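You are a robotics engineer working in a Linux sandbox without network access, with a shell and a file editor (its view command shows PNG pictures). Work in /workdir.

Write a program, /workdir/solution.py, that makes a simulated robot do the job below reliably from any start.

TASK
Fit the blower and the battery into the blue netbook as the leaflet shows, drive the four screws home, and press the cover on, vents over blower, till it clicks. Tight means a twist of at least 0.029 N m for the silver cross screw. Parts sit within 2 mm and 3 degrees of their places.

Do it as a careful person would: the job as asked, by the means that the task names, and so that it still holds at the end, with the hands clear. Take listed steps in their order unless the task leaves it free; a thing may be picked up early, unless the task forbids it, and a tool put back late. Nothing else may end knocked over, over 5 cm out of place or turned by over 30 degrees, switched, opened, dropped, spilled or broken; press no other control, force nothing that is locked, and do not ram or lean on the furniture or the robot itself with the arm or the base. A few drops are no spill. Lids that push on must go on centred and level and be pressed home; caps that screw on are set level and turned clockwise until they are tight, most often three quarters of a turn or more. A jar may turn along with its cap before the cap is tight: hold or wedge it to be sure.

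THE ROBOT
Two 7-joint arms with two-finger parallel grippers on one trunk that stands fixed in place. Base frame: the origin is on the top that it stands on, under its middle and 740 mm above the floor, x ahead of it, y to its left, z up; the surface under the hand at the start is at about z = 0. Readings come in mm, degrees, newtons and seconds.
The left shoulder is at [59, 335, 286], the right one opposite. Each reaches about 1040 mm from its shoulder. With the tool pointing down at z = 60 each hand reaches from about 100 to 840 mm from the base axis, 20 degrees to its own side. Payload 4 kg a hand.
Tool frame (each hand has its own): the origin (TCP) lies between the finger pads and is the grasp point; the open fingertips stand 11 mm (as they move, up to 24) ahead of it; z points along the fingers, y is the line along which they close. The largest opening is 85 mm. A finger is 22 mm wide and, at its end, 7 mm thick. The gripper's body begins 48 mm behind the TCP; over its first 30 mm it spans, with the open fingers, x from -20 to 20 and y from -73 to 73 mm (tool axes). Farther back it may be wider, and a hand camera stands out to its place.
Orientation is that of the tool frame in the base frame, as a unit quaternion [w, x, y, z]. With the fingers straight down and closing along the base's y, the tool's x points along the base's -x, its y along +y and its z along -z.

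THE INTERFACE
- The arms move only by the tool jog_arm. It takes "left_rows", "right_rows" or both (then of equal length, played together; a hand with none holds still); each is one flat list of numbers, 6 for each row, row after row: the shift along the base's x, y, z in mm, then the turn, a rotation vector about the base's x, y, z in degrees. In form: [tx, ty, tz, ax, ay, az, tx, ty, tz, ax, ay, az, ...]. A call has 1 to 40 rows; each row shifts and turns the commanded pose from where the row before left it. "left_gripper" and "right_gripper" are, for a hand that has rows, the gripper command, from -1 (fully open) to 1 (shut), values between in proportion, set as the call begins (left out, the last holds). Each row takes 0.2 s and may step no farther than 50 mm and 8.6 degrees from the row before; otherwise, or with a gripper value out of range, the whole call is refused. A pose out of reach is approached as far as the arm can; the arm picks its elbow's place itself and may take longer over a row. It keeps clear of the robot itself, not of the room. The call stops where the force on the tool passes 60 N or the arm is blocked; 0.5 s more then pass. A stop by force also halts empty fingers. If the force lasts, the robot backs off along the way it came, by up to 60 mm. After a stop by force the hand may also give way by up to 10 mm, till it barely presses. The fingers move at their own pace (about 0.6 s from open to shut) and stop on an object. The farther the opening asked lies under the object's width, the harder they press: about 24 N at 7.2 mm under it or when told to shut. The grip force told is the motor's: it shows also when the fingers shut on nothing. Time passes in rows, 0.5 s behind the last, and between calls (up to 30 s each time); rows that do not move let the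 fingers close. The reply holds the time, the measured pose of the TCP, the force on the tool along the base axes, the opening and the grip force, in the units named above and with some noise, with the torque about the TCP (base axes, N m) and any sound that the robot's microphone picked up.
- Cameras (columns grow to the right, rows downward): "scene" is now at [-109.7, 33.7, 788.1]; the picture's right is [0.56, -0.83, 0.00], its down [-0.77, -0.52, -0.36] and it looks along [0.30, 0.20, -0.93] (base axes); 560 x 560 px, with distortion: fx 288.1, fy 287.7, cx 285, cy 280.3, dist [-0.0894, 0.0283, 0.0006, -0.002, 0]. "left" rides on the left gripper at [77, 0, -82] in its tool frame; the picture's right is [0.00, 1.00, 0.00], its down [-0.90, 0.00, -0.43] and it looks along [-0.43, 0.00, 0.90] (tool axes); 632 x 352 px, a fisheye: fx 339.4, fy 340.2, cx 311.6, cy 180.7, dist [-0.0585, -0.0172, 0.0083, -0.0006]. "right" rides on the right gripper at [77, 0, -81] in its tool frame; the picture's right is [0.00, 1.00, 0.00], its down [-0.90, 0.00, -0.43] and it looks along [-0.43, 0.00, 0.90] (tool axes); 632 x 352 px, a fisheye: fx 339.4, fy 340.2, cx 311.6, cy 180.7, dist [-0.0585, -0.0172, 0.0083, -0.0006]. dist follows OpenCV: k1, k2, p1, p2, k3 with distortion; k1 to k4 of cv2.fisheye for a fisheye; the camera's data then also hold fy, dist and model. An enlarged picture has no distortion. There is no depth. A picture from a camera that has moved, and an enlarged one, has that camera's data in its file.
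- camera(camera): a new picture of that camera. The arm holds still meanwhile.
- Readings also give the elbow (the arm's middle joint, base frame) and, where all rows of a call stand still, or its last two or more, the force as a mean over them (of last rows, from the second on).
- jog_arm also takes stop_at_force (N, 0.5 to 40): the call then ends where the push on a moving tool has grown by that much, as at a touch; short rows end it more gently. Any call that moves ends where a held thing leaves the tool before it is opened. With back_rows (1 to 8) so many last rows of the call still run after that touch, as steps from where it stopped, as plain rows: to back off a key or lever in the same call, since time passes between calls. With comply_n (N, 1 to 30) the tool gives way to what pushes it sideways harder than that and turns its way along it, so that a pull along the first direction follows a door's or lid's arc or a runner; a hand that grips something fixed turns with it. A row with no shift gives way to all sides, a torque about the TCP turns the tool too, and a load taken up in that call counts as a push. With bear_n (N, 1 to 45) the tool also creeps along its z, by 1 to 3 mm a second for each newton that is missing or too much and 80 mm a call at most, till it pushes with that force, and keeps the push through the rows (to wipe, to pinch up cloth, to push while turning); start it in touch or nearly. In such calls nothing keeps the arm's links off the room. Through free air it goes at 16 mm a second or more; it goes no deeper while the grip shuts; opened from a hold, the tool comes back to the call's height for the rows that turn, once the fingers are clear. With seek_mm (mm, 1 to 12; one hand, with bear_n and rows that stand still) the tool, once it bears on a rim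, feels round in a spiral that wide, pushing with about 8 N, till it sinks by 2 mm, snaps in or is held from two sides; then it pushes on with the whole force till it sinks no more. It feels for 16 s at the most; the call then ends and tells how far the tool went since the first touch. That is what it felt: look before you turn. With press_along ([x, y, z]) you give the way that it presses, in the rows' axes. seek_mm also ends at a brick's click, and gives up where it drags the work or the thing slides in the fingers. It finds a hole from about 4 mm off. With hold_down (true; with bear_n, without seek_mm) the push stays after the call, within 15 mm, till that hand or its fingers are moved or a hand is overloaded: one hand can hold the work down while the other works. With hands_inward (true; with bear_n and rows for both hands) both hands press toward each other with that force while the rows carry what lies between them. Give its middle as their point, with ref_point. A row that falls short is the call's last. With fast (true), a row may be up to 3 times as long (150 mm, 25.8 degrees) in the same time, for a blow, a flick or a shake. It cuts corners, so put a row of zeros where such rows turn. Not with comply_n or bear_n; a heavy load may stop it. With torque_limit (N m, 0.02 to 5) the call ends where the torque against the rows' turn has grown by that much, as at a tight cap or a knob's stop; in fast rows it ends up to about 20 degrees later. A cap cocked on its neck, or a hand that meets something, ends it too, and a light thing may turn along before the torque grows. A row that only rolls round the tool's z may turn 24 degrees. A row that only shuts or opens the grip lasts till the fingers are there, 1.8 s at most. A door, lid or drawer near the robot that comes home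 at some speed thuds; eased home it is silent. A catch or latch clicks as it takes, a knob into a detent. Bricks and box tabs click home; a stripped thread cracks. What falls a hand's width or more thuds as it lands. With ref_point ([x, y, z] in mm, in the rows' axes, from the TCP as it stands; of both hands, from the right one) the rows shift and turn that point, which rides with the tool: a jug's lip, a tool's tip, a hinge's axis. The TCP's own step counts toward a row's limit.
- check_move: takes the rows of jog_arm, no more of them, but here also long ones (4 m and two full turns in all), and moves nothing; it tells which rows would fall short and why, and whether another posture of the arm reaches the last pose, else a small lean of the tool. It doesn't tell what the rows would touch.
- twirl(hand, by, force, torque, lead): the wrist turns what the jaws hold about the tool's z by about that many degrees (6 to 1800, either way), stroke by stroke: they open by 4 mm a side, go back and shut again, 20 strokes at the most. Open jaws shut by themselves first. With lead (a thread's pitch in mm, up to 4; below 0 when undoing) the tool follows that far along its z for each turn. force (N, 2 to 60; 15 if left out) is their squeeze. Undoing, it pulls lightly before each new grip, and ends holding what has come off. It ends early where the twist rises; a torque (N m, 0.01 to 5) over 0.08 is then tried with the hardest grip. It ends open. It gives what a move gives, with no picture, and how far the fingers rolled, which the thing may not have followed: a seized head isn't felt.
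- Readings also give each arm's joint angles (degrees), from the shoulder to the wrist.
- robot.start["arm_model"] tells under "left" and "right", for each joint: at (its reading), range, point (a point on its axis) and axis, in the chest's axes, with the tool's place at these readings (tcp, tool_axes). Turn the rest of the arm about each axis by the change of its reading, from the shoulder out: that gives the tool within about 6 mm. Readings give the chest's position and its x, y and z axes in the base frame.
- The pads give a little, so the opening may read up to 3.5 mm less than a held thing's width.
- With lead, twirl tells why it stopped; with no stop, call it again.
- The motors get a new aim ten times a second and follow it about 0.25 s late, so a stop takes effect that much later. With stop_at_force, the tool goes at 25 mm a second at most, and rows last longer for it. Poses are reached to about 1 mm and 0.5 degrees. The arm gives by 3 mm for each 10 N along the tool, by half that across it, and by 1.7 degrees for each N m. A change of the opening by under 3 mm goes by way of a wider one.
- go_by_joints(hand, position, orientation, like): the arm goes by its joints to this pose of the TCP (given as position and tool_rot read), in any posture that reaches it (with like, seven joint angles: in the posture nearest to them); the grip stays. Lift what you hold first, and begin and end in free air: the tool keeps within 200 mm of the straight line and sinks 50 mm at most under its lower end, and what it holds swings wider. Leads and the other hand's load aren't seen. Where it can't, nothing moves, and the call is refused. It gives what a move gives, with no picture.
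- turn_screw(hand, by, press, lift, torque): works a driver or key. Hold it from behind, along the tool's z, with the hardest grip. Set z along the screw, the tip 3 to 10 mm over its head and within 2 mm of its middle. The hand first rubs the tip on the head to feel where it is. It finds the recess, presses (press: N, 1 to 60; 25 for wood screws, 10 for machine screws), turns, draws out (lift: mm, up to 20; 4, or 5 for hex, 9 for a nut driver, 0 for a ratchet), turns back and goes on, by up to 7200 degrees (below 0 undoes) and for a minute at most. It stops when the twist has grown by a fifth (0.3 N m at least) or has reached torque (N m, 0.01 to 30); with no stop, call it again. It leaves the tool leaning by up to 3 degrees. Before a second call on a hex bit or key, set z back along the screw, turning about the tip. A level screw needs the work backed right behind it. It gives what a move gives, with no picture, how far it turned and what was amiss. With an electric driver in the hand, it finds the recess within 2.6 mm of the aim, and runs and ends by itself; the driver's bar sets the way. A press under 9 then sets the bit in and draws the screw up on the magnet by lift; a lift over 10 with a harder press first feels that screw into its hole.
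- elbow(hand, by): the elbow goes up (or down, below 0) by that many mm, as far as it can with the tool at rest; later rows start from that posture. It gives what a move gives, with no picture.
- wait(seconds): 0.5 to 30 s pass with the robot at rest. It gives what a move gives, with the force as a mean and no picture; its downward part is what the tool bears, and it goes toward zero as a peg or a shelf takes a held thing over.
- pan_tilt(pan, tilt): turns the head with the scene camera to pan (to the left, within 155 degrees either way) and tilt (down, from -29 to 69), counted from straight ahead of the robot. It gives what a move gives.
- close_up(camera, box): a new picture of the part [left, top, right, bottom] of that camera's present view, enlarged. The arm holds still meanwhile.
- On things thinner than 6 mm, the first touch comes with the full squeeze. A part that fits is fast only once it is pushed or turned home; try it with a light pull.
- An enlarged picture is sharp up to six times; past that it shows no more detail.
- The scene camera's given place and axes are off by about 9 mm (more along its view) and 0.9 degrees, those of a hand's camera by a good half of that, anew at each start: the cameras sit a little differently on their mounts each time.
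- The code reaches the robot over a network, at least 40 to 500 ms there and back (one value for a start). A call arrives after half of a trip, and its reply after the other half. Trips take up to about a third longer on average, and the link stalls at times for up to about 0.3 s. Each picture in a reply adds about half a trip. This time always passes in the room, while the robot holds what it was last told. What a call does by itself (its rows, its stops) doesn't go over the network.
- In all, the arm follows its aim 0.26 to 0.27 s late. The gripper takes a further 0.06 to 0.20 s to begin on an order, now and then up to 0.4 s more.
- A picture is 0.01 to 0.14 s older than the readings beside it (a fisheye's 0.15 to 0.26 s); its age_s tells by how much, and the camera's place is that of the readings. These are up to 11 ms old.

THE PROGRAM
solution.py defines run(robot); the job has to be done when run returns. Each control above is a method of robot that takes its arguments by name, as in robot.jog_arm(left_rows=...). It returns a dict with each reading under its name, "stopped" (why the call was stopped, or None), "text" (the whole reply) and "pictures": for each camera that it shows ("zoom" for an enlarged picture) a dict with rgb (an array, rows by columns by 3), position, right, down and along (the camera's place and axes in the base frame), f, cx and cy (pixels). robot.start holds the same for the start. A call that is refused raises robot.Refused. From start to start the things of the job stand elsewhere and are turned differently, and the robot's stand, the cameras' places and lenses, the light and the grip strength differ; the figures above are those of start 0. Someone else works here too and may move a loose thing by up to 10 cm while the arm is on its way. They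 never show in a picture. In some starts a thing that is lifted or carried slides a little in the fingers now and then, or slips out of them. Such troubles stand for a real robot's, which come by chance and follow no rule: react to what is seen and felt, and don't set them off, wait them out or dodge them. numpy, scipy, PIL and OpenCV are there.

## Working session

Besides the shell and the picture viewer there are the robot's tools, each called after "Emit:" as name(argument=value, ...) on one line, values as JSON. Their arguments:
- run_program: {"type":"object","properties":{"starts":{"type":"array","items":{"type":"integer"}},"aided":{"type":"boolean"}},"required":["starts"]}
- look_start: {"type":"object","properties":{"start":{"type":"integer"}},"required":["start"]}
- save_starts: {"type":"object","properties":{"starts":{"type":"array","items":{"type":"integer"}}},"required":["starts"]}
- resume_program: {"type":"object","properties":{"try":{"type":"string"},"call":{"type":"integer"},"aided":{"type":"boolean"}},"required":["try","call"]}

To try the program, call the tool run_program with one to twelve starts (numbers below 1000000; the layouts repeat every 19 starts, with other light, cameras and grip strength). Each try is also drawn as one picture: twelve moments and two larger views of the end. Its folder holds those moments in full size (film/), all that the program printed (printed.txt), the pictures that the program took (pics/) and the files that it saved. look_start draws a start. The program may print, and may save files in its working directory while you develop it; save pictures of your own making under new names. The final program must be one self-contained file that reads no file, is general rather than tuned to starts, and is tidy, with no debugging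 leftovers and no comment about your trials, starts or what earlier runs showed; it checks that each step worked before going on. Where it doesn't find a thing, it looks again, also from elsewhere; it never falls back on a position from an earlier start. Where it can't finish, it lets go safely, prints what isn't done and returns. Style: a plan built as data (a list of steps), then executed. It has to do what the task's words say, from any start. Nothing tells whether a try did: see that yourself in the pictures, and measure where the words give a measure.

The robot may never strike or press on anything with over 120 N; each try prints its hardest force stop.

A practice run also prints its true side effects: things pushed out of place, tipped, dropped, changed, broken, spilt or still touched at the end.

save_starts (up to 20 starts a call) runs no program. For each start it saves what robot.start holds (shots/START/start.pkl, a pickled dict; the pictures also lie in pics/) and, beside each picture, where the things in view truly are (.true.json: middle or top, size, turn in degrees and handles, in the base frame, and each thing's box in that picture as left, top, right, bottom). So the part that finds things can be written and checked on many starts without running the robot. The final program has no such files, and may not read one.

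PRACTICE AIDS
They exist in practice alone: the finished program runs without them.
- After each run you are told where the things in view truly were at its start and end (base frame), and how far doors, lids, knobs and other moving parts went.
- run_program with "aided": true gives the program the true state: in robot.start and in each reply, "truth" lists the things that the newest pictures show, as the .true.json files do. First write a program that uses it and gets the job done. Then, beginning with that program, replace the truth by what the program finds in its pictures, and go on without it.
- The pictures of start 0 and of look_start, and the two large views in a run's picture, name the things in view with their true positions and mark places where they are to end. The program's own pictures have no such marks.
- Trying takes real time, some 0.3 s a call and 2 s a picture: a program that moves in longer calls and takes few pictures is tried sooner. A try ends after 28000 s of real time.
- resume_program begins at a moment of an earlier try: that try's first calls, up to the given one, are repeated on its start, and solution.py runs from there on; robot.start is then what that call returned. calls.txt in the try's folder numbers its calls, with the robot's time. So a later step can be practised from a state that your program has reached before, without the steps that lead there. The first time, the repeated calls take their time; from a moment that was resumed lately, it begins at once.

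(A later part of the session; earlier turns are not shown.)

```bash
cd /workdir; cat > tools_show.py <<'E'
import json,pickle
for s in range(19):
    d=pickle.load(open(f'shots/{s}/start.pkl','rb'))
    th={}
    print('==',s,'L',d['left_position'],d['left_tool_rot'],'R',d['right_position'],d['right_tool_rot'],d['head pan, tilt'],d['chest position'], d['pictures']['scene']['position'], d['arm_model']['left']['point'][1])
    t=json.load(open(f'shots/{s}/pics/000_scene.true.json'))['things']
    for x in sorted(t,key=lambda x:x['name']):
        print('   ',x['name'],x['centre'],x['size'],x['yaw'],x['tilt'],x['foot_top_z'], {k:v for k,v in x.items() if k not in('name','centre','size','yaw','tilt','foot_top_z','box')} or '')
E
python3 tools_show.py
python3 - <<'E'
from PIL import Image
for k in range(0,19,6):
    ims=[Image.open(f'/workdir/shots/{s}/pics/000_scene.png') for s in range(k,min(k+6,19))]
    W=Image.new('RGB',(560*3,560*2))
    for i,im in enumerate(ims): W.paste(im,((i%3)*560,(i//3)*560))
    W.save(f'/tmp/m{k}.png')
E
```

```text
== 0 L [445.4, 531.7, 257.4] [0.0, 0.0, 1.0, 0.0] R [372.6, 50.6, 280.9] [0.0, 0.0, 1.0, 0.0] [33.8, 68.8] [0.1, 0.1, 285.8] [-109.7   33.7  788.1] [59.4, 335.3, 0.0]
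    battery rest [306.0, -12.0, 6.0] [132.0, 40.0, 12.0] 3.0 0 [0.0, 12.0] 
    blue netbook [285.0, 200.0, 13.0] [280.0, 190.0, 22.0] -90.0 0 [2.0, 24.0] 
    blue netbook cover [177.0, 556.0, 23.0] [280.0, 190.0, 14.0] 115.0 0 [16.0, 30.0] 
    flat netbook battery [306.0, -5.0, 17.0] [228.0, 66.0, 10.0] 3.0 0 [12.0, 22.0] 
    green cross screwdriver [488.0, -17.0, 70.0] [21.0, 21.0, 128.0] -120.0 1 [6.0, 134.0] 
    leaflet [579.0, 266.0, 133.0] [420.0, 193.0, 265.0] -91.0 0 [0.0, 265.0] 
    netbook blower [326.0, -134.0, 4.0] [72.0, 56.0, 8.0] -74.0 0 [0.0, 8.0] 
    screw rail [200.0, -135.0, 9.0] [116.0, 40.0, 18.0] -90.0 0 [0.0, 18.0] 
    screwdriver foot [487.0, -17.0, 20.0] [60.0, 60.0, 39.0] -120.0 0 [0.0, 39.0] 
    silver cross screw [131.0, 125.0, 6.0] [7.0, 7.0, 12.0] 73.0 0 [0.0, 12.0] 
    silver cross screw [77.0, -204.0, 6.0] [7.0, 7.0, 12.0] -126.0 0 [0.0, 12.0] 
    silver cross screw [241.0, -81.0, 6.0] [7.0, 7.0, 12.0] 109.0 0 [0.0, 12.0] 
    silver cross screw [116.0, -67.0, 6.0] [7.0, 7.0, 12.0] 140.0 0 [0.0, 12.0] 
== 1 L [453.5, 600.4, 277.7] [0.0, 0.0, 1.0, 0.0] R [450.9, 91.4, 296.7] [0.0, 0.0, 1.0, 0.001] [32.5, 58.1] [-0.2, -0.0, 285.7] [-96.3  40.5 800.8] [58.3, 335.1, 0.0]
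    battery rest [290.0, 35.0, 6.0] [132.0, 40.0, 12.0] 0.0 0 [0.0, 12.0] 
    blue netbook [285.0, 250.0, 13.0] [280.0, 190.0, 22.0] -90.0 0 [2.0, 24.0] 
    blue netbook cover [225.0, 583.0, 23.0] [280.0, 190.0, 14.0] 99.0 0 [16.0, 30.0] 
    flat netbook battery [290.0, 42.0, 17.0] [228.0, 66.0, 10.0] 0.0 0 [12.0, 22.0] 
    green cross screwdriver [357.0, -46.0, 70.0] [21.0, 21.0, 128.0] -91.0 1 [6.0, 134.0] 
    leaflet [550.0, 171.0, 133.0] [420.0, 193.0, 265.0] -88.0 0 [0.0, 265.0] 
    netbook blower [60.0, 217.0, 4.0] [72.0, 56.0, 8.0] 99.0 0 [0.0, 8.0] 
    screw rail [200.0, -85.0, 9.0] [116.0, 40.0, 18.0] -90.0 0 [0.0, 18.0] 
    screwdriver foot [356.0, -46.0, 20.0] [60.0, 60.0, 39.0] -91.0 0 [0.0, 39.0] 
    silver cross screw [288.0, -37.0, 6.0] [7.0, 7.0, 12.0] -179.0 0 [0.0, 12.0] 
    silver cross screw [431.0, -67.0, 6.0] [7.0, 7.0, 12.0] 158.0 0 [0.0, 12.0] 
    silver cross screw [293.0, -134.0, 6.0] [7.0, 7.0, 12.0] -13.0 0 [0.0, 12.0] 
== 2 L [432.1, 616.0, 291.2] [0.0, 0.0, 1.0, 0.0] R [371.6, 59.4, 306.1] [0.001, 0.0, 1.0, 0.001] [35.3, 66.1] [0.1, -0.2, 285.9] [-107.4   37.2  790.9] [57.9, 335.0, 0.0]
    battery rest [221.0, 35.0, 6.0] [132.0, 40.0, 12.0] -8.0 0 [0.0, 12.0] 
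    blue netbook [235.0, 250.0, 13.0] [280.0, 190.0, 22.0] -90.0 0 [2.0, 24.0] 
    blue netbook cover [198.0, 558.0, 23.0] [280.0, 190.0, 14.0] -4.0 0 [15.0, 31.0] 
    cover rest [237.0, 556.0, 10.0] [152.0, 110.0, 20.0] 68.0 0 [0.0, 20.0] 
    flat netbook battery [222.0, 42.0, 17.0] [228.0, 66.0, 10.0] -8.0 0 [12.0, 22.0] 
    green cross screwdriver [333.0, -89.0, 70.0] [21.0, 21.0, 128.0] -85.0 1 [6.0, 134.0] 
    leaflet [499.0, 293.0, 133.0] [420.0, 193.0, 265.0] -93.0 0 [0.0, 265.0] 
    netbook blower [225.0, -68.0, 4.0] [72.0, 56.0, 8.0] -92.0 0 [0.0, 8.0] 
    screw rail [150.0, -85.0, 9.0] [116.0, 40.0, 18.0] -90.0 0 [0.0, 18.0] 
    screwdriver foot [332.0, -89.0, 20.0] [60.0, 60.0, 39.0] -85.0 0 [0.0, 39.0] 
    silver cross screw [93.0, 152.0, 6.0] [7.0, 7.0, 12.0] -7.0 0 [0.0, 12.0] 
    silver cross screw [-1.0, 182.0, 6.0] [7.0, 7.0, 12.0] 128.0 0 [0.0, 12.0] 
    silver cross screw [90.0, 190.0, 6.0] [7.0, 7.0, 12.0] 1.0 0 [0.0, 12.0] 
    silver cross screw [387.0, 0.0, 6.0] [7.0, 7.0, 12.0] 149.0 0 [0.0, 12.0] 
== 3 L [456.8, 51.2, 264.3] [0.0, 0.0, 1.0, 0.0] R [439.1, -320.1, 294.6] [0.0, 0.0, 1.0, 0.0] [11.2, 67.4] [-0.2, -0.1, 285.9] [-98.7  12.1 789.5] [62.1, 335.0, 0.0]
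    blue netbook [235.0, 50.0, 13.0] [280.0, 190.0, 22.0] -90.0 0 [2.0, 24.0] 
    blue netbook cover [371.0, 415.0, 23.0] [280.0, 190.0, 14.0] 71.0 0 [16.0, 30.0] 
    flat netbook battery [242.0, -154.0, 17.0] [228.0, 66.0, 10.0] -2.0 0 [12.0, 22.0] 
    green cross screwdriver [322.0, -265.0, 70.0] [21.0, 21.0, 128.0] -113.0 1 [6.0, 134.0] 
    leaflet [521.0, 10.0, 133.0] [420.0, 193.0, 265.0] -80.0 0 [0.0, 265.0] 
    leaflet [429.0, -650.0, 133.0] [420.0, 193.0, 265.0] -90.0 0 [0.0, 265.0] 
    mini computer lid [215.0, -620.0, 63.0] [150.0, 150.0, 21.0] -90.0 0 [52.0, 73.0] 
    netbook blower [315.0, -371.0, 4.0] [72.0, 56.0, 8.0] 19.0 0 [0.0, 8.0] 
    new case fan [170.0, -450.0, 5.0] [50.0, 50.0, 10.0] -90.0 0 [0.0, 10.0] 
    screw rail [150.0, -285.0, 9.0] [116.0, 40.0, 18.0] -90.0 0 [0.0, 18.0] 
    screwdriver foot [322.0, -265.0, 20.0] [60.0, 60.0, 39.0] -113.0 0 [0.0, 39.0] 
    silver cross screw [78.0, -205.0, 6.0] [7.0, 7.0, 12.0] -175.0 0 [0.0, 12.0] 
    silver cross screw [100.0, -46.0, 6.0] [7.0, 7.0, 12.0] 157.0 0 [0.0, 12.0] 
    silver cross screw [206.0, -261.0, 6.0] [7.0, 7.0, 12.0] 149.0 0 [0.0, 12.0] 
== 4 L [349.7, 520.6, 344.7] [0.0, 0.0, 1.0, 0.0] R [375.3, 25.0, 267.9] [0.0, 0.0, 1.0, 0.0] [44.6, 61.0] [0.0, 0.0, 285.8] [-109.    50.3  797.1] [59.0, 335.3, 0.0]
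    battery rest [253.0, 119.0, 6.0] [132.0, 40.0, 12.0] 2.0 0 [0.0, 12.0] 
    blue netbook [235.0, 350.0, 13.0] [280.0, 190.0, 22.0] -90.0 0 [2.0, 24.0] 
    blue netbook cover [169.0, 724.0, 22.0] [280.0, 190.0, 14.0] 150.0 6 [-1.0, 44.0] 
    flat netbook battery [253.0, 126.0, 17.0] [228.0, 66.0, 10.0] 2.0 0 [12.0, 22.0] 
    green cross screwdriver [348.0, 27.0, 70.0] [21.0, 21.0, 128.0] -92.0 1 [6.0, 134.0] 
    leaflet [532.0, 298.0, 133.0] [420.0, 193.0, 265.0] -88.0 0 [0.0, 265.0] 
    leaflet [429.0, -350.0, 133.0] [420.0, 193.0, 265.0] -90.0 0 [0.0, 265.0] 
    mini computer lid [215.0, -320.0, 63.0] [150.0, 150.0, 21.0] -90.0 0 [52.0, 73.0] 
    netbook blower [253.0, -38.0, 4.0] [72.0, 56.0, 8.0] -118.0 0 [0.0, 8.0] 
    new case fan [170.0, -150.0, 5.0] [50.0, 50.0, 10.0] -90.0 0 [0.0, 10.0] 
    screw rail [150.0, 15.0, 9.0] [116.0, 40.0, 18.0] -90.0 0 [0.0, 18.0] 
    screwdriver foot [347.0, 27.0, 20.0] [60.0, 60.0, 39.0] -92.0 0 [0.0, 39.0] 
    silver cross screw [100.0, -38.0, 6.0] [7.0, 7.0, 12.0] 155.0 0 [0.0, 12.0] 
    silver cross screw [5.0, 183.0, 6.0] [7.0, 7.0, 12.0] 79.0 0 [0.0, 12.0] 
    silver cross screw [241.0, -38.0, 14.0] [7.0, 7.0, 12.0] 20.0 0 [8.0, 20.0] 
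    silver cross screw [245.0, 34.0, 6.0] [7.0, 7.0, 12.0] 67.0 0 [0.0, 12.0] 
== 5 L [458.8, 480.8, 319.9] [0.001, 0.0, 1.0, 0.0] R [375.8, 20.5, 280.1] [0.0, 0.0, 1.0, 0.0] [31.9, 65.5] [-0.0, 0.0, 285.7] [-104.6   34.5  791.6] [61.6, 335.1, 0.0]
    battery rest [240.0, -65.0, 6.0] [132.0, 40.0, 12.0] 0.0 0 [0.0, 12.0] 
    blue netbook [235.0, 150.0, 13.0] [280.0, 190.0, 22.0] -90.0 0 [2.0, 24.0] 
    blue netbook cover [216.0, 556.0, 21.0] [280.0, 190.0, 14.0] 10.0 6 [3.0, 38.0] 
    cover rest [190.0, 509.0, 10.0] [152.0, 110.0, 20.0] 99.0 0 [0.0, 20.0] 
    flat netbook battery [240.0, -58.0, 17.0] [228.0, 66.0, 10.0] 0.0 0 [12.0, 22.0] 
    green cross screwdriver [362.0, -186.0, 70.0] [21.0, 21.0, 128.0] -65.0 1 [6.0, 134.0] 
    leaflet [521.0, 226.0, 133.0] [420.0, 193.0, 265.0] -88.0 0 [0.0, 265.0] 
    netbook blower [249.0, -165.0, 4.0] [72.0, 56.0, 8.0] -70.0 0 [0.0, 8.0] 
    screw rail [150.0, -185.0, 9.0] [116.0, 40.0, 18.0] -90.0 0 [0.0, 18.0] 
    screwdriver foot [361.0, -186.0, 20.0] [60.0, 60.0, 39.0] -65.0 0 [0.0, 39.0] 
    silver cross screw [29.0, 121.0, 6.0] [7.0, 7.0, 12.0] 33.0 0 [0.0, 12.0] 
    silver cross screw [79.0, -38.0, 6.0] [7.0, 7.0, 12.0] 59.0 0 [0.0, 12.0] 
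    silver cross screw [193.0, -168.0, 6.0] [7.0, 7.0, 12.0] 29.0 0 [0.0, 12.0] 
    silver cross screw [229.0, -154.0, 14.0] [7.0, 7.0, 12.0] 153.0 0 [8.0, 20.0] 
== 6 L [416.5, 640.6, 254.9] [0.0, 0.0, 1.0, 0.0] R [373.8, 41.3, 249.4] [0.0, -0.001, 1.0, 0.0] [43.5, 68.1] [-0.0, -0.2, 285.7] [-115.3   42.3  788.8] [56.9, 334.4, 0.0]
    battery rest [250.0, 71.0, 6.0] [132.0, 40.0, 12.0] 0.0 0 [0.0, 12.0] 
    blue netbook [235.0, 300.0, 13.0] [280.0, 190.0, 22.0] -90.0 0 [2.0, 24.0] 
    blue netbook cover [105.0, 659.0, 22.0] [280.0, 190.0, 14.0] 15.0 9 [-4.0, 48.0] 
    cover rest [125.0, 582.0, 10.0] [152.0, 110.0, 20.0] 116.0 0 [0.0, 20.0] 
    flat netbook battery [250.0, 78.0, 17.0] [228.0, 66.0, 10.0] 0.0 0 [12.0, 22.0] 
    green cross screwdriver [336.0, -53.0, 70.0] [21.0, 21.0, 128.0] -87.0 1 [6.0, 134.0] 
    leaflet [512.0, 262.0, 133.0] [420.0, 193.0, 265.0] -91.0 0 [0.0, 265.0] 
    netbook blower [243.0, -72.0, 4.0] [72.0, 56.0, 8.0] -146.0 0 [0.0, 8.0] 
    new case fan [170.0, -200.0, 5.0] [50.0, 50.0, 10.0] -90.0 0 [0.0, 10.0] 
    screw rail [150.0, -35.0, 9.0] [116.0, 40.0, 18.0] -90.0 0 [0.0, 18.0] 
    screwdriver foot [335.0, -53.0, 20.0] [60.0, 60.0, 39.0] -87.0 0 [0.0, 39.0] 
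    silver cross screw [72.0, 105.0, 6.0] [7.0, 7.0, 12.0] -47.0 0 [0.0, 12.0] 
    silver cross screw [64.0, -89.0, 6.0] [7.0, 7.0, 12.0] 179.0 0 [0.0, 12.0] 
    silver cross screw [89.0, -116.0, 6.0] [7.0, 7.0, 12.0] -48.0 0 [0.0, 12.0] 
    silver cross screw [65.0, 218.0, 6.0] [7.0, 7.0, 12.0] 98.0 0 [0.0, 12.0] 
== 7 L [438.4, 584.6, 275.9] [0.0, 0.0, 1.0, 0.0] R [376.2, 5.3, 270.3] [0.0, 0.0, 1.0, 0.0] [40.9, 61.6] [0.1, 0.0, 285.8] [-106.4   46.4  796.3] [58.4, 335.1, 0.0]
    battery rest [292.0, 94.0, 6.0] [132.0, 40.0, 12.0] 3.0 0 [0.0, 12.0] 
    blue netbook [285.0, 300.0, 13.0] [280.0, 190.0, 22.0] -90.0 0 [2.0, 24.0] 
    blue netbook cover [150.0, 629.0, 23.0] [280.0, 190.0, 14.0] 58.0 0 [16.0, 30.0] 
    flat netbook battery [292.0, 101.0, 17.0] [228.0, 66.0, 10.0] 3.0 0 [12.0, 22.0] 
    green cross screwdriver [382.0, -16.0, 70.0] [21.0, 21.0, 128.0] -91.0 1 [6.0, 134.0] 
    leaflet [543.0, 325.0, 133.0] [420.0, 193.0, 265.0] -93.0 0 [0.0, 265.0] 
    mini computer lid [265.0, -370.0, 63.0] [150.0, 150.0, 21.0] -90.0 0 [52.0, 73.0] 
    netbook blower [274.0, -61.0, 4.0] [72.0, 56.0, 8.0] -69.0 0 [0.0, 8.0] 
    new case fan [220.0, -200.0, 5.0] [50.0, 50.0, 10.0] -90.0 0 [0.0, 10.0] 
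    screw rail [200.0, -35.0, 9.0] [116.0, 40.0, 18.0] -90.0 0 [0.0, 18.0] 
    screwdriver foot [381.0, -16.0, 20.0] [60.0, 60.0, 39.0] -91.0 0 [0.0, 39.0] 
    silver cross screw [148.0, -191.0, 6.0] [7.0, 7.0, 12.0] -155.0 0 [0.0, 12.0] 
    silver cross screw [138.0, 288.0, 6.0] [7.0, 7.0, 12.0] 70.0 0 [0.0, 12.0] 
    silver cross screw [157.0, 255.0, 6.0] [7.0, 7.0, 12.0] 145.0 0 [0.0, 12.0] 
    silver cross screw [263.0, 37.0, 6.0] [7.0, 7.0, 12.0] 92.0 0 [0.0, 12.0] 
== 8 L [456.2, 598.1, 267.1] [0.0, 0.0, 1.0, 0.0] R [451.7, 87.3, 296.8] [0.0, 0.0, 1.0, 0.001] [35.2, 62.5] [-0.2, -0.1, 285.8] [-103.1   40.1  795.1] [58.3, 335.1, 0.0]
    battery rest [287.0, 83.0, 6.0] [132.0, 40.0, 12.0] -2.0 0 [0.0, 12.0] 
    blue netbook [285.0, 300.0, 13.0] [280.0, 190.0, 22.0] -90.0 0 [2.0, 24.0] 
    blue netbook cover [212.0, 687.0, 23.0] [280.0, 190.0, 14.0] 86.0 0 [16.0, 30.0] 
    flat netbook battery [288.0, 90.0, 17.0] [228.0, 66.0, 10.0] -2.0 0 [12.0, 22.0] 
    green cross screwdriver [485.0, -5.0, 70.0] [21.0, 21.0, 128.0] -120.0 1 [6.0, 134.0] 
    leaflet [567.0, 349.0, 133.0] [420.0, 193.0, 265.0] -101.0 0 [0.0, 265.0] 
    netbook blower [319.0, -76.0, 4.0] [72.0, 56.0, 8.0] -86.0 0 [0.0, 8.0] 
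    screw rail [200.0, -35.0, 9.0] [116.0, 40.0, 18.0] -90.0 0 [0.0, 18.0] 
    screwdriver foot [484.0, -5.0, 20.0] [60.0, 60.0, 39.0] -120.0 0 [0.0, 39.0] 
    silver cross screw [418.0, -94.0, 6.0] [7.0, 7.0, 12.0] 48.0 0 [0.0, 12.0] 
    silver cross screw [147.0, 110.0, 6.0] [7.0, 7.0, 12.0] -129.0 0 [0.0, 12.0] 
== 9 L [575.0, 82.6, 271.4] [0.0, -0.001, 1.0, 0.0] R [479.9, -409.8, 242.1] [0.0, -0.001, 1.0, 0.0] [7.4, 63.1] [-0.1, -0.0, 285.7] [-91.8   8.8 794.4] [61.1, 335.3, 0.0]
    battery rest [290.0, -215.0, 6.0] [132.0, 40.0, 12.0] 0.0 0 [0.0, 12.0] 
    blue netbook [285.0, 0.0, 13.0] [280.0, 190.0, 22.0] -90.0 0 [2.0, 24.0] 
    blue netbook cover [317.0, 408.0, 22.0] [280.0, 190.0, 14.0] -33.0 6 [-1.0, 46.0] 
    flat netbook battery [290.0, -208.0, 17.0] [228.0, 66.0, 10.0] 0.0 0 [12.0, 22.0] 
    green cross screwdriver [384.0, -334.0, 70.0] [21.0, 21.0, 128.0] -86.0 1 [6.0, 134.0] 
    leaflet [536.0, -69.0, 133.0] [420.0, 193.0, 265.0] -92.0 0 [0.0, 265.0] 
    leaflet [479.0, -700.0, 133.0] [420.0, 193.0, 265.0] -90.0 0 [0.0, 265.0] 
    mini computer [265.0, -670.0, 29.0] [150.0, 150.0, 58.0] -90.0 0 [0.0, 58.0] 
    mini computer lid [265.0, -670.0, 63.0] [150.0, 150.0, 21.0] -90.0 0 [52.0, 73.0] 
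    netbook blower [332.0, -416.0, 4.0] [72.0, 56.0, 8.0] -170.0 0 [0.0, 8.0] 
    new case fan [220.0, -500.0, 5.0] [50.0, 50.0, 10.0] -90.0 0 [0.0, 10.0] 
    screw rail [200.0, -335.0, 9.0] [116.0, 40.0, 18.0] -90.0 0 [0.0, 18.0] 
    screwdriver foot [383.0, -334.0, 20.0] [60.0, 60.0, 39.0] -86.0 0 [0.0, 39.0] 
    silver cross screw [293.0, -290.0, 6.0] [7.0, 7.0, 12.0] 127.0 0 [0.0, 12.0] 
    silver cross screw [348.0, -266.0, 6.0] [7.0, 7.0, 12.0] -69.0 0 [0.0, 12.0] 
    silver cross screw [219.0, -442.0, 6.0] [7.0, 7.0, 12.0] -132.0 0 [0.0, 12.0] 
== 10 L [510.6, 356.6, 271.8] [0.0, 0.0, 1.0, 0.0] R [451.7, -86.4, 248.2] [0.0, 0.0, 1.0, 0.0] [21.5, 63.1] [-0.1, -0.0, 285.6] [-95.9  25.1 794.5] [63.3, 334.3, 0.0]
    battery rest [310.0, -21.0, 6.0] [132.0, 40.0, 12.0] -2.0 0 [0.0, 12.0] 
    blue netbook [285.0, 200.0, 13.0] [280.0, 190.0, 22.0] -90.0 0 [2.0, 24.0] 
    blue netbook cover [288.0, 483.0, 22.0] [280.0, 190.0, 14.0] -167.0 7 [3.0, 42.0] 
    cover rest [320.0, 551.0, 10.0] [152.0, 110.0, 20.0] 101.0 0 [0.0, 20.0] 
    flat netbook battery [310.0, -14.0, 17.0] [228.0, 66.0, 10.0] -2.0 0 [12.0, 22.0] 
    green cross screwdriver [392.0, -143.0, 70.0] [21.0, 21.0, 128.0] -73.0 1 [6.0, 134.0] 
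    leaflet [583.0, 167.0, 133.0] [420.0, 193.0, 265.0] -96.0 0 [0.0, 265.0] 
    leaflet [479.0, -500.0, 133.0] [420.0, 193.0, 265.0] -90.0 0 [0.0, 265.0] 
    netbook blower [280.0, -166.0, 4.0] [72.0, 56.0, 8.0] -112.0 0 [0.0, 8.0] 
    new case fan [220.0, -300.0, 5.0] [50.0, 50.0, 10.0] -90.0 0 [0.0, 10.0] 
    screw rail [200.0, -135.0, 9.0] [116.0, 40.0, 18.0] -90.0 0 [0.0, 18.0] 
    screwdriver foot [391.0, -143.0, 20.0] [60.0, 60.0, 39.0] -73.0 0 [0.0, 39.0] 
    silver cross screw [140.0, -233.0, 6.0] [7.0, 7.0, 12.0] -142.0 0 [0.0, 12.0] 
    silver cross screw [145.0, 137.0, 6.0] [7.0, 7.0, 12.0] -123.0 0 [0.0, 12.0] 
== 11 L [444.0, 313.8, 272.8] [0.001, -0.001, 1.0, 0.0] R [373.7, -44.5, 311.7] [0.001, 0.0, 1.0, 0.0] [33.9, 56.1] [0.2, 0.0, 285.8] [-95.2  43.5 803.5] [55.9, 333.5, 0.0]
    battery rest [220.0, -28.0, 6.0] [132.0, 40.0, 12.0] -2.0 0 [0.0, 12.0] 
    blue netbook [235.0, 200.0, 13.0] [280.0, 190.0, 22.0] -90.0 0 [2.0, 24.0] 
    blue netbook cover [284.0, 574.0, 23.0] [280.0, 190.0, 14.0] 74.0 0 [16.0, 30.0] 
    flat netbook battery [220.0, -21.0, 17.0] [228.0, 66.0, 10.0] -2.0 0 [12.0, 22.0] 
    green cross screwdriver [403.0, -119.0, 70.0] [21.0, 21.0, 128.0] -113.0 1 [6.0, 134.0] 
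    leaflet [482.0, 154.0, 133.0] [420.0, 193.0, 265.0] -86.0 0 [0.0, 265.0] 
    netbook blower [236.0, -112.0, 4.0] [72.0, 56.0, 8.0] 178.0 0 [0.0, 8.0] 
    new case fan [170.0, -300.0, 5.0] [50.0, 50.0, 10.0] -90.0 0 [0.0, 10.0] 
    screw rail [150.0, -135.0, 9.0] [116.0, 40.0, 18.0] -90.0 0 [0.0, 18.0] 
    screwdriver foot [403.0, -119.0, 20.0] [60.0, 60.0, 39.0] -113.0 0 [0.0, 39.0] 
    silver cross screw [307.0, -189.0, 6.0] [7.0, 7.0, 12.0] 29.0 0 [0.0, 12.0] 
    silver cross screw [97.0, 78.0, 6.0] [7.0, 7.0, 12.0] -174.0 0 [0.0, 12.0] 
    silver cross screw [225.0, -190.0, 6.0] [7.0, 7.0, 12.0] -124.0 0 [0.0, 12.0] 
    silver cross screw [259.0, -194.0, 6.0] [7.0, 7.0, 12.0] 154.0 0 [0.0, 12.0] 
== 12 L [424.0, 461.9, 301.3] [0.0, 0.0, 1.0, 0.0] R [375.8, -19.2, 321.5] [0.0, 0.0, 1.0, 0.0] [25.6, 61.6] [-0.0, -0.1, 285.9] [-96.   30.6 796.3] [62.8, 334.6, 0.0]
    battery rest [271.0, -20.0, 6.0] [132.0, 40.0, 12.0] -2.0 0 [0.0, 12.0] 
    blue netbook [285.0, 200.0, 13.0] [280.0, 190.0, 22.0] -90.0 0 [2.0, 24.0] 
    blue netbook cover [260.0, 551.0, 23.0] [280.0, 190.0, 14.0] 142.0 0 [16.0, 30.0] 
    cover rest [266.0, 475.0, 10.0] [152.0, 110.0, 20.0] 78.0 0 [0.0, 20.0] 
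    flat netbook battery [271.0, -13.0, 17.0] [228.0, 66.0, 10.0] -2.0 0 [12.0, 22.0] 
    green cross screwdriver [379.0, -148.0, 70.0] [21.0, 21.0, 128.0] -110.0 1 [6.0, 134.0] 
    leaflet [547.0, 128.0, 133.0] [420.0, 193.0, 265.0] -84.0 0 [0.0, 265.0] 
    netbook blower [280.0, -200.0, 4.0] [72.0, 56.0, 8.0] 124.0 0 [0.0, 8.0] 
    screw rail [200.0, -135.0, 9.0] [116.0, 40.0, 18.0] -90.0 0 [0.0, 18.0] 
    screwdriver foot [379.0, -148.0, 20.0] [60.0, 60.0, 39.0] -110.0 0 [0.0, 39.0] 
    silver cross screw [100.0, 222.0, 6.0] [7.0, 7.0, 12.0] 160.0 0 [0.0, 12.0] 
    silver cross screw [144.0, 178.0, 6.0] [7.0, 7.0, 12.0] -16.0 0 [0.0, 12.0] 
    silver cross screw [220.0, -222.0, 6.0] [7.0, 7.0, 12.0] -88.0 0 [0.0, 12.0] 
    silver cross screw [251.0, -116.0, 6.0] [7.0, 7.0, 12.0] 134.0 0 [0.0, 12.0] 
== 13 L [376.1, -1.1, 241.1] [0.0, 0.0, 1.0, 0.0] R [422.3, -443.3, 257.4] [0.0, 0.0, 1.0, 0.0] [-0.3, 64.8] [-0.1, 0.0, 285.6] [-9.370e+01 -3.000e-01  7.924e+02] [64.0, 333.6, 0.0]
    battery rest [240.0, -265.0, 6.0] [132.0, 40.0, 12.0] 0.0 0 [0.0, 12.0] 
    blue netbook [235.0, -50.0, 13.0] [280.0, 190.0, 22.0] -90.0 0 [2.0, 24.0] 
    blue netbook cover [300.0, 289.0, 23.0] [280.0, 190.0, 14.0] -153.0 0 [16.0, 30.0] 
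    cover rest [355.0, 231.0, 10.0] [152.0, 110.0, 20.0] 105.0 0 [0.0, 20.0] 
    flat netbook battery [240.0, -258.0, 17.0] [228.0, 66.0, 10.0] 0.0 0 [12.0, 22.0] 
    green cross screwdriver [351.0, -342.0, 70.0] [21.0, 21.0, 128.0] -92.0 1 [6.0, 134.0] 
    leaflet [493.0, -153.0, 133.0] [420.0, 193.0, 265.0] -90.0 0 [0.0, 265.0] 
    leaflet [429.0, -750.0, 133.0] [420.0, 193.0, 265.0] -90.0 0 [0.0, 265.0] 
    mini computer lid [215.0, -720.0, 63.0] [150.0, 150.0, 21.0] -90.0 0 [52.0, 73.0] 
    netbook blower [46.0, -99.0, 4.0] [72.0, 56.0, 8.0] 17.0 0 [0.0, 8.0] 
    new case fan [170.0, -550.0, 5.0] [50.0, 50.0, 10.0] -90.0 0 [0.0, 10.0] 
    screw rail [150.0, -385.0, 9.0] [116.0, 40.0, 18.0] -90.0 0 [0.0, 18.0] 
    screwdriver foot [350.0, -342.0, 20.0] [60.0, 60.0, 39.0] -92.0 0 [0.0, 39.0] 
    silver cross screw [221.0, -372.0, 6.0] [7.0, 7.0, 12.0] 117.0 0 [0.0, 12.0] 
    silver cross screw [66.0, -106.0, 14.0] [7.0, 7.0, 12.0] -100.0 0 [8.0, 20.0] 
    silver cross screw [194.0, -444.0, 6.0] [7.0, 7.0, 12.0] -3.0 0 [0.0, 12.0] 
== 14 L [396.8, 485.6, 305.9] [0.0, 0.0, 1.0, 0.0] R [375.9, 6.9, 347.1] [-0.001, 0.0, 1.0, 0.002] [35.0, 65.4] [0.1, 0.1, 285.6] [-106.3   37.5  791.7] [60.7, 335.3, 0.0]
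    battery rest [301.0, -23.0, 6.0] [132.0, 40.0, 12.0] 1.0 0 [0.0, 12.0] 
    blue netbook [285.0, 200.0, 13.0] [280.0, 190.0, 22.0] -90.0 0 [2.0, 24.0] 
    blue netbook cover [240.0, 584.0, 23.0] [280.0, 190.0, 14.0] 24.0 0 [16.0, 30.0] 
    cover rest [265.0, 519.0, 10.0] [152.0, 110.0, 20.0] 87.0 0 [0.0, 20.0] 
    flat netbook battery [301.0, -16.0, 17.0] [228.0, 66.0, 10.0] 1.0 0 [12.0, 22.0] 
    green cross screwdriver [312.0, -106.0, 70.0] [21.0, 21.0, 128.0] -88.0 1 [6.0, 134.0] 
    leaflet [560.0, 124.0, 133.0] [420.0, 193.0, 265.0] -84.0 0 [0.0, 265.0] 
    netbook blower [99.0, 207.0, 4.0] [72.0, 56.0, 8.0] -108.0 0 [0.0, 8.0] 
    screw rail [200.0, -135.0, 9.0] [116.0, 40.0, 18.0] -90.0 0 [0.0, 18.0] 
    screwdriver foot [311.0, -106.0, 20.0] [60.0, 60.0, 39.0] -88.0 0 [0.0, 39.0] 
    silver cross screw [116.0, -124.0, 6.0] [7.0, 7.0, 12.0] 141.0 0 [0.0, 12.0] 
    silver cross screw [138.0, -73.0, 6.0] [7.0, 7.0, 12.0] 162.0 0 [0.0, 12.0] 
    silver cross screw [126.0, 103.0, 6.0] [7.0, 7.0, 12.0] 89.0 0 [0.0, 12.0] 
== 15 L [394.9, 586.6, 339.0] [0.0, 0.0, 1.0, 0.0] R [375.9, 15.1, 269.1] [0.0, 0.0, 1.0, 0.0] [48.2, 68.8] [-0.0, 0.1, 285.8] [-119.6   45.2  788.1] [57.9, 334.9, 0.0]
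    battery rest [238.0, 223.0, 6.0] [132.0, 40.0, 12.0] -1.0 0 [0.0, 12.0] 
    blue netbook cover [99.0, 770.0, 22.0] [280.0, 190.0, 14.0] -154.0 6 [-1.0, 45.0] 
    flat netbook battery [238.0, 230.0, 17.0] [228.0, 66.0, 10.0] -1.0 0 [12.0, 22.0] 
    green cross screwdriver [381.0, 130.0, 70.0] [21.0, 21.0, 128.0] -103.0 1 [6.0, 134.0] 
    leaflet [514.0, 465.0, 133.0] [420.0, 193.0, 265.0] -87.0 0 [0.0, 265.0] 
    leaflet [429.0, -250.0, 133.0] [420.0, 193.0, 265.0] -90.0 0 [0.0, 265.0] 
    mini computer [215.0, -220.0, 29.0] [150.0, 150.0, 58.0] -90.0 0 [0.0, 58.0] 
    mini computer lid [215.0, -220.0, 63.0] [150.0, 150.0, 21.0] -90.0 0 [52.0, 73.0] 
    netbook blower [241.0, 69.0, 4.0] [72.0, 56.0, 8.0] 56.0 0 [0.0, 8.0] 
    new case fan [170.0, -50.0, 5.0] [50.0, 50.0, 10.0] -90.0 0 [0.0, 10.0] 
    screw rail [150.0, 115.0, 9.0] [116.0, 40.0, 18.0] -90.0 0 [0.0, 18.0] 
    screwdriver foot [380.0, 130.0, 20.0] [60.0, 60.0, 39.0] -103.0 0 [0.0, 39.0] 
    silver cross screw [104.0, 154.0, 6.0] [7.0, 7.0, 12.0] 103.0 0 [0.0, 12.0] 
    silver cross screw [8.0, 451.0, 6.0] [7.0, 7.0, 12.0] -10.0 0 [0.0, 12.0] 
    silver cross screw [229.0, 139.0, 6.0] [7.0, 7.0, 12.0] -122.0 0 [0.0, 12.0] 
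    silver cross screw [21.0, 231.0, 6.0] [7.0, 7.0, 12.0] 95.0 0 [0.0, 12.0] 
== 16 L [413.4, 456.0, 313.9] [0.0, 0.0, 1.0, 0.0] R [374.5, 36.0, 327.8] [0.0, 0.0, 1.0, 0.0] [46.1, 68.8] [0.1, 0.1, 285.8] [-118.    43.6  788.1] [62.9, 334.5, 0.0]
    battery rest [256.0, 129.0, 6.0] [132.0, 40.0, 12.0] 1.0 0 [0.0, 12.0] 
    blue netbook [235.0, 350.0, 13.0] [280.0, 190.0, 22.0] -90.0 0 [2.0, 24.0] 
    blue netbook cover [197.0, 723.0, 23.0] [280.0, 190.0, 14.0] -133.0 0 [16.0, 30.0] 
    cover rest [217.0, 660.0, 10.0] [152.0, 110.0, 20.0] 113.0 0 [0.0, 20.0] 
    flat netbook battery [256.0, 136.0, 17.0] [228.0, 66.0, 10.0] 1.0 0 [12.0, 22.0] 
    green cross screwdriver [353.0, 35.0, 70.0] [21.0, 21.0, 128.0] -118.0 1 [6.0, 134.0] 
    leaflet [526.0, 353.0, 133.0] [420.0, 193.0, 265.0] -83.0 0 [0.0, 265.0] 
    netbook blower [238.0, 30.0, 4.0] [72.0, 56.0, 8.0] -90.0 0 [0.0, 8.0] 
    new case fan [170.0, -150.0, 5.0] [50.0, 50.0, 10.0] -90.0 0 [0.0, 10.0] 
    screw rail [150.0, 15.0, 9.0] [116.0, 40.0, 18.0] -90.0 0 [0.0, 18.0] 
    screwdriver foot [353.0, 36.0, 20.0] [60.0, 60.0, 39.0] -118.0 0 [0.0, 39.0] 
    silver cross screw [272.0, -25.0, 6.0] [7.0, 7.0, 12.0] 26.0 0 [0.0, 12.0] 
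    silver cross screw [86.0, -129.0, 6.0] [7.0, 7.0, 12.0] 19.0 0 [0.0, 12.0] 
    silver cross screw [112.0, 93.0, 6.0] [7.0, 7.0, 12.0] 154.0 0 [0.0, 12.0] 
    silver cross screw [243.0, 18.0, 14.0] [7.0, 7.0, 12.0] 37.0 0 [8.0, 20.0] 
== 17 L [415.8, 438.1, 343.6] [0.0, 0.0, 1.0, 0.0] R [376.4, 1.6, 274.2] [0.0, 0.0, 1.0, 0.0] [30.9, 62.5] [-0.1, 0.1, 285.8] [-100.3   35.6  795.1] [60.9, 335.3, 0.0]
    battery rest [290.0, 35.0, 6.0] [132.0, 40.0, 12.0] 0.0 0 [0.0, 12.0] 
    blue netbook [285.0, 250.0, 13.0] [280.0, 190.0, 22.0] -90.0 0 [2.0, 24.0] 
    blue netbook cover [179.0, 594.0, 23.0] [280.0, 190.0, 14.0] 75.0 0 [16.0, 30.0] 
    cover rest [148.0, 553.0, 10.0] [152.0, 110.0, 20.0] 63.0 0 [0.0, 20.0] 
    flat netbook battery [290.0, 42.0, 17.0] [228.0, 66.0, 10.0] 0.0 0 [12.0, 22.0] 
    green cross screwdriver [333.0, -49.0, 70.0] [21.0, 21.0, 128.0] -70.0 1 [6.0, 134.0] 
    leaflet [534.0, 178.0, 133.0] [420.0, 193.0, 265.0] -88.0 0 [0.0, 265.0] 
    netbook blower [382.0, -161.0, 4.0] [72.0, 56.0, 8.0] 108.0 0 [0.0, 8.0] 
    new case fan [220.0, -250.0, 5.0] [50.0, 50.0, 10.0] -90.0 0 [0.0, 10.0] 
    screw rail [200.0, -85.0, 9.0] [116.0, 40.0, 18.0] -90.0 0 [0.0, 18.0] 
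    screwdriver foot [332.0, -49.0, 20.0] [60.0, 60.0, 39.0] -70.0 0 [0.0, 39.0] 
    silver cross screw [121.0, -11.0, 6.0] [7.0, 7.0, 12.0] -66.0 0 [0.0, 12.0] 
    silver cross screw [144.0, -78.0, 6.0] [7.0, 7.0, 12.0] -15.0 0 [0.0, 12.0] 
    silver cross screw [283.0, -131.0, 6.0] [7.0, 7.0, 12.0] 136.0 0 [0.0, 12.0] 
    silver cross screw [123.0, 216.0, 6.0] [7.0, 7.0, 12.0] 19.0 0 [0.0, 12.0] 
== 18 L [409.2, 631.6, 309.2] [0.0, 0.0, 1.0, 0.0] R [452.3, 83.2, 279.2] [0.0, 0.0, 1.0, 0.0] [45.6, 62.6] [-0.1, 0.0, 285.6] [-111.4   49.6  795.1] [57.5, 334.7, 0.0]
    battery rest [240.0, 135.0, 6.0] [132.0, 40.0, 12.0] 0.0 0 [0.0, 12.0] 
    blue netbook [235.0, 350.0, 13.0] [280.0, 190.0, 22.0] -90.0 0 [2.0, 24.0] 
    blue netbook cover [86.0, 682.0, 21.0] [280.0, 190.0, 14.0] 180.0 6 [0.0, 42.0] 
    cover rest [159.0, 612.0, 10.0] [152.0, 110.0, 20.0] 91.0 0 [0.0, 20.0] 
    flat netbook battery [240.0, 142.0, 17.0] [228.0, 66.0, 10.0] 0.0 0 [12.0, 22.0] 
    green cross screwdriver [441.0, 132.0, 70.0] [21.0, 21.0, 128.0] -77.0 1 [6.0, 134.0] 
    leaflet [518.0, 455.0, 133.0] [420.0, 193.0, 265.0] -99.0 0 [0.0, 265.0] 
    netbook blower [241.0, -64.0, 4.0] [72.0, 56.0, 8.0] 42.0 0 [0.0, 8.0] 
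    screw rail [150.0, 15.0, 9.0] [116.0, 40.0, 18.0] -90.0 0 [0.0, 18.0] 
    screwdriver foot [440.0, 132.0, 20.0] [60.0, 60.0, 39.0] -77.0 0 [0.0, 39.0] 
    silver cross screw [230.0, -155.0, 6.0] [7.0, 7.0, 12.0] -109.0 0 [0.0, 12.0] 
    silver cross screw [196.0, 26.0, 6.0] [7.0, 7.0, 12.0] 102.0 0 [0.0, 12.0] 
```

View /tmp/m0.png

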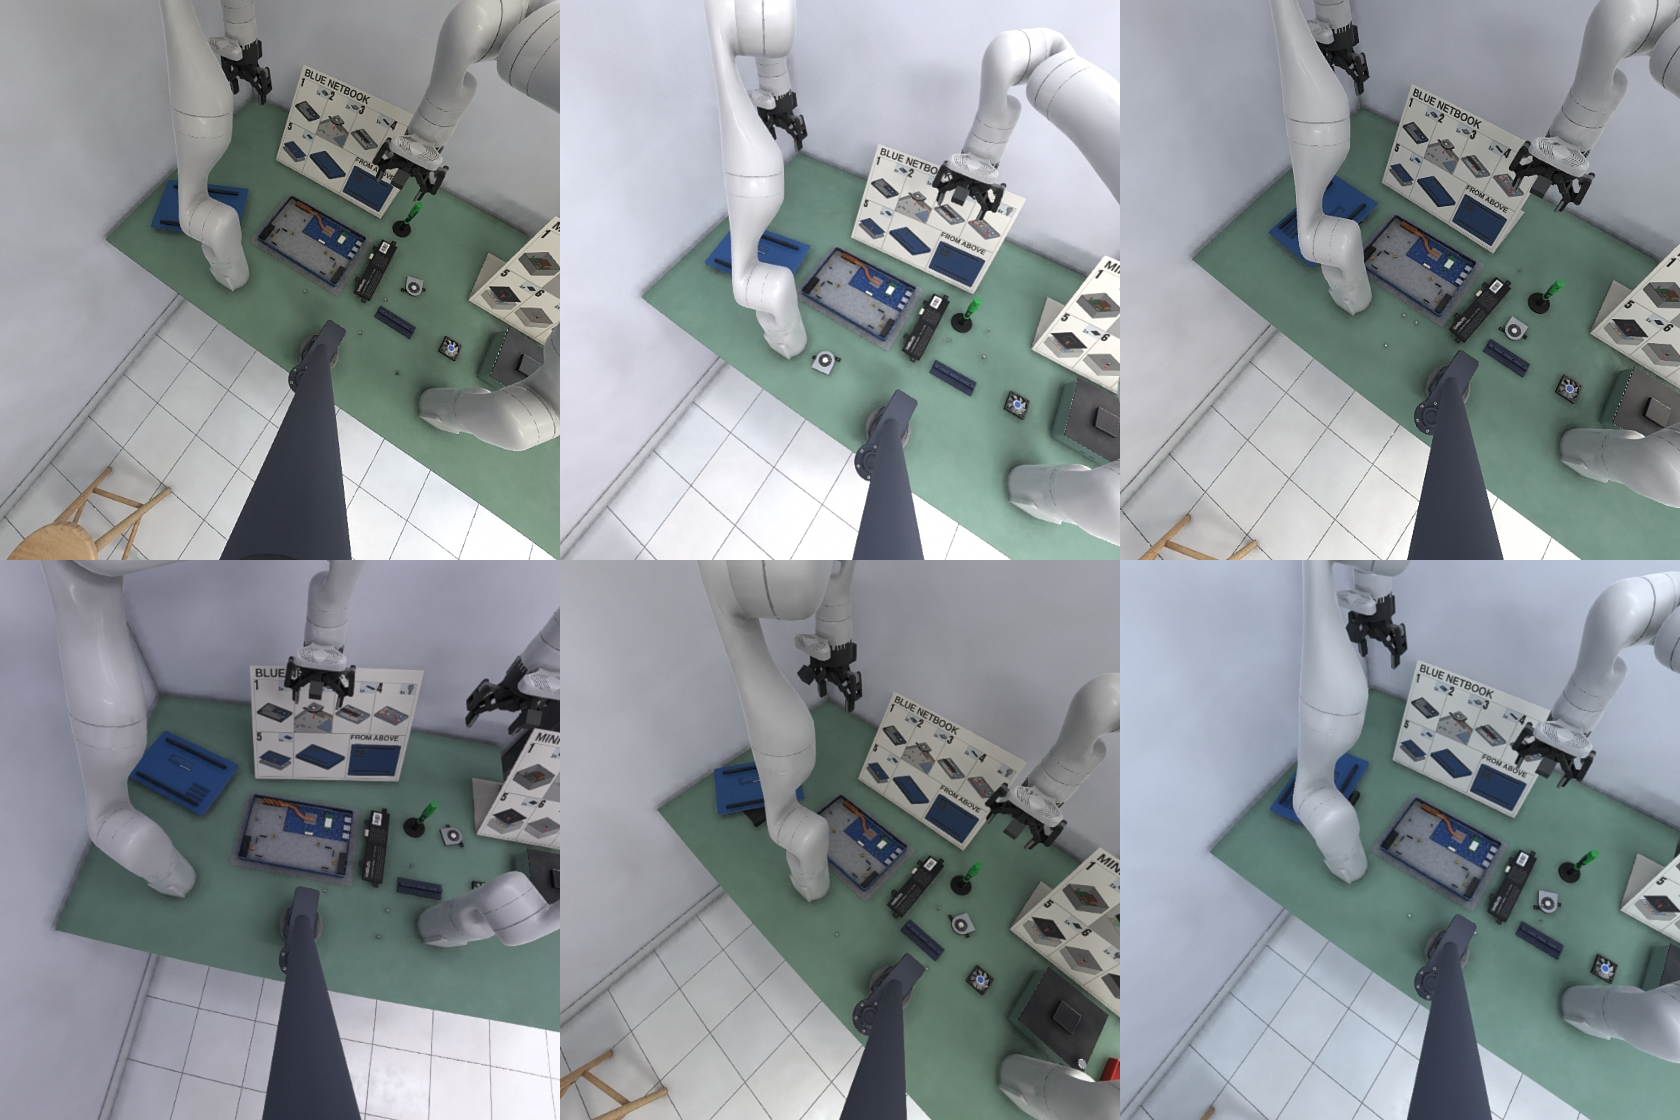

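View /tmp/m12.png

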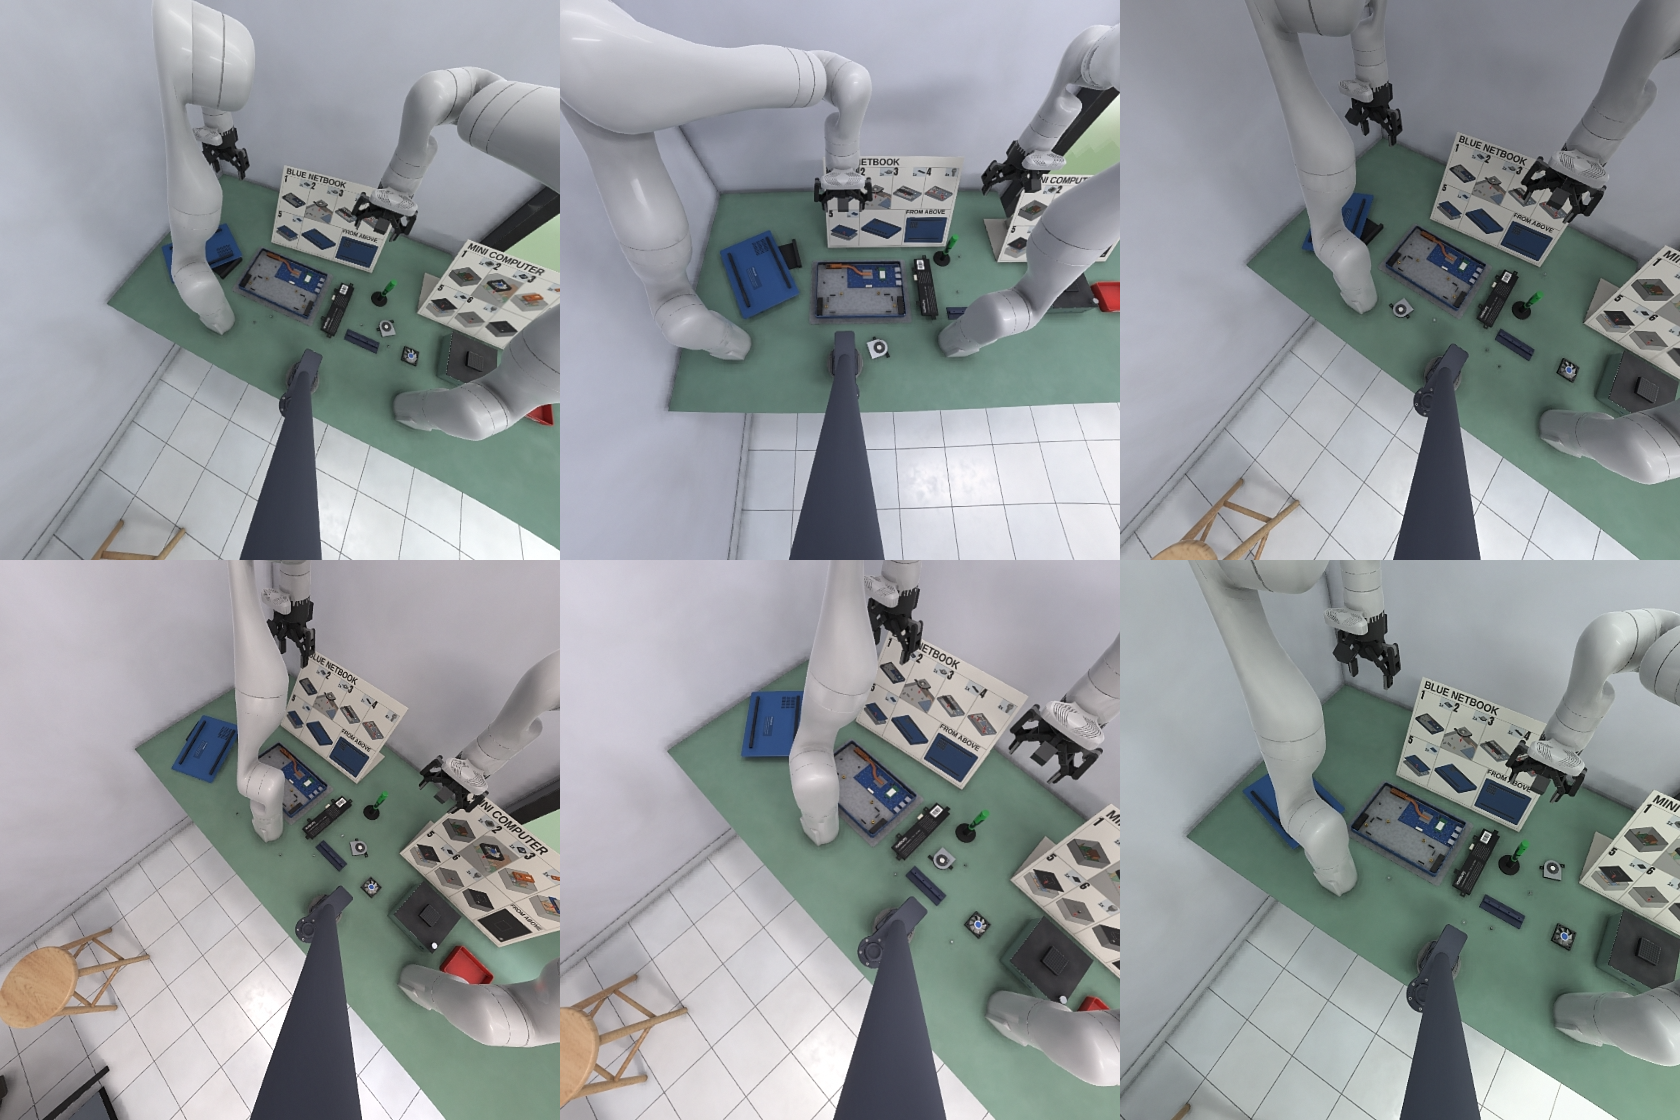

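```bash
cd /workdir; cat > solution.py <<'E'
import numpy as np, json
from PIL import Image
def proj(p,P):
    d=np.array(P,float)-p['position']
    x,y,z=d@p['right'],d@p['down'],d@p['along']
    a,b=x/z,y/z
    k=p['dist']
    if p['model']=='fisheye':
        r=np.hypot(a,b);t=np.arctan(r);s=t*(1+k[0]*t**2+k[1]*t**4+k[2]*t**6+k[3]*t**8)/max(r,1e-9)
    else:
        r2=a*a+b*b;s=1+k[0]*r2+k[1]*r2*r2
    return np.array([p['cx']+p['f']*a*s,p['cy']+p['fy']*b*s])
def run(robot):
    s=robot.start
    for t in s['truth'] if isinstance(s['truth'],list) else s['truth'].items(): print(t)
    r=robot.jog_arm(left_rows=[0,40,5,0,0,0]*8)
    print(r['text']); print(r.keys(), r['pictures'].keys())
    r=robot.camera(camera='scene')
    for box in ([245,100,425,225],[245,115,335,175],[335,115,425,175],[245,165,335,225],[335,165,425,225],[230,225,360,325],[120,160,245,260],[355,235,475,345]):
        r=robot.close_up(camera='scene',box=box)
        print(r['text'], {k:(v if k!='rgb' else v.shape) for k,v in r['pictures']['zoom'].items()})
E
```

```text
(no output)
```

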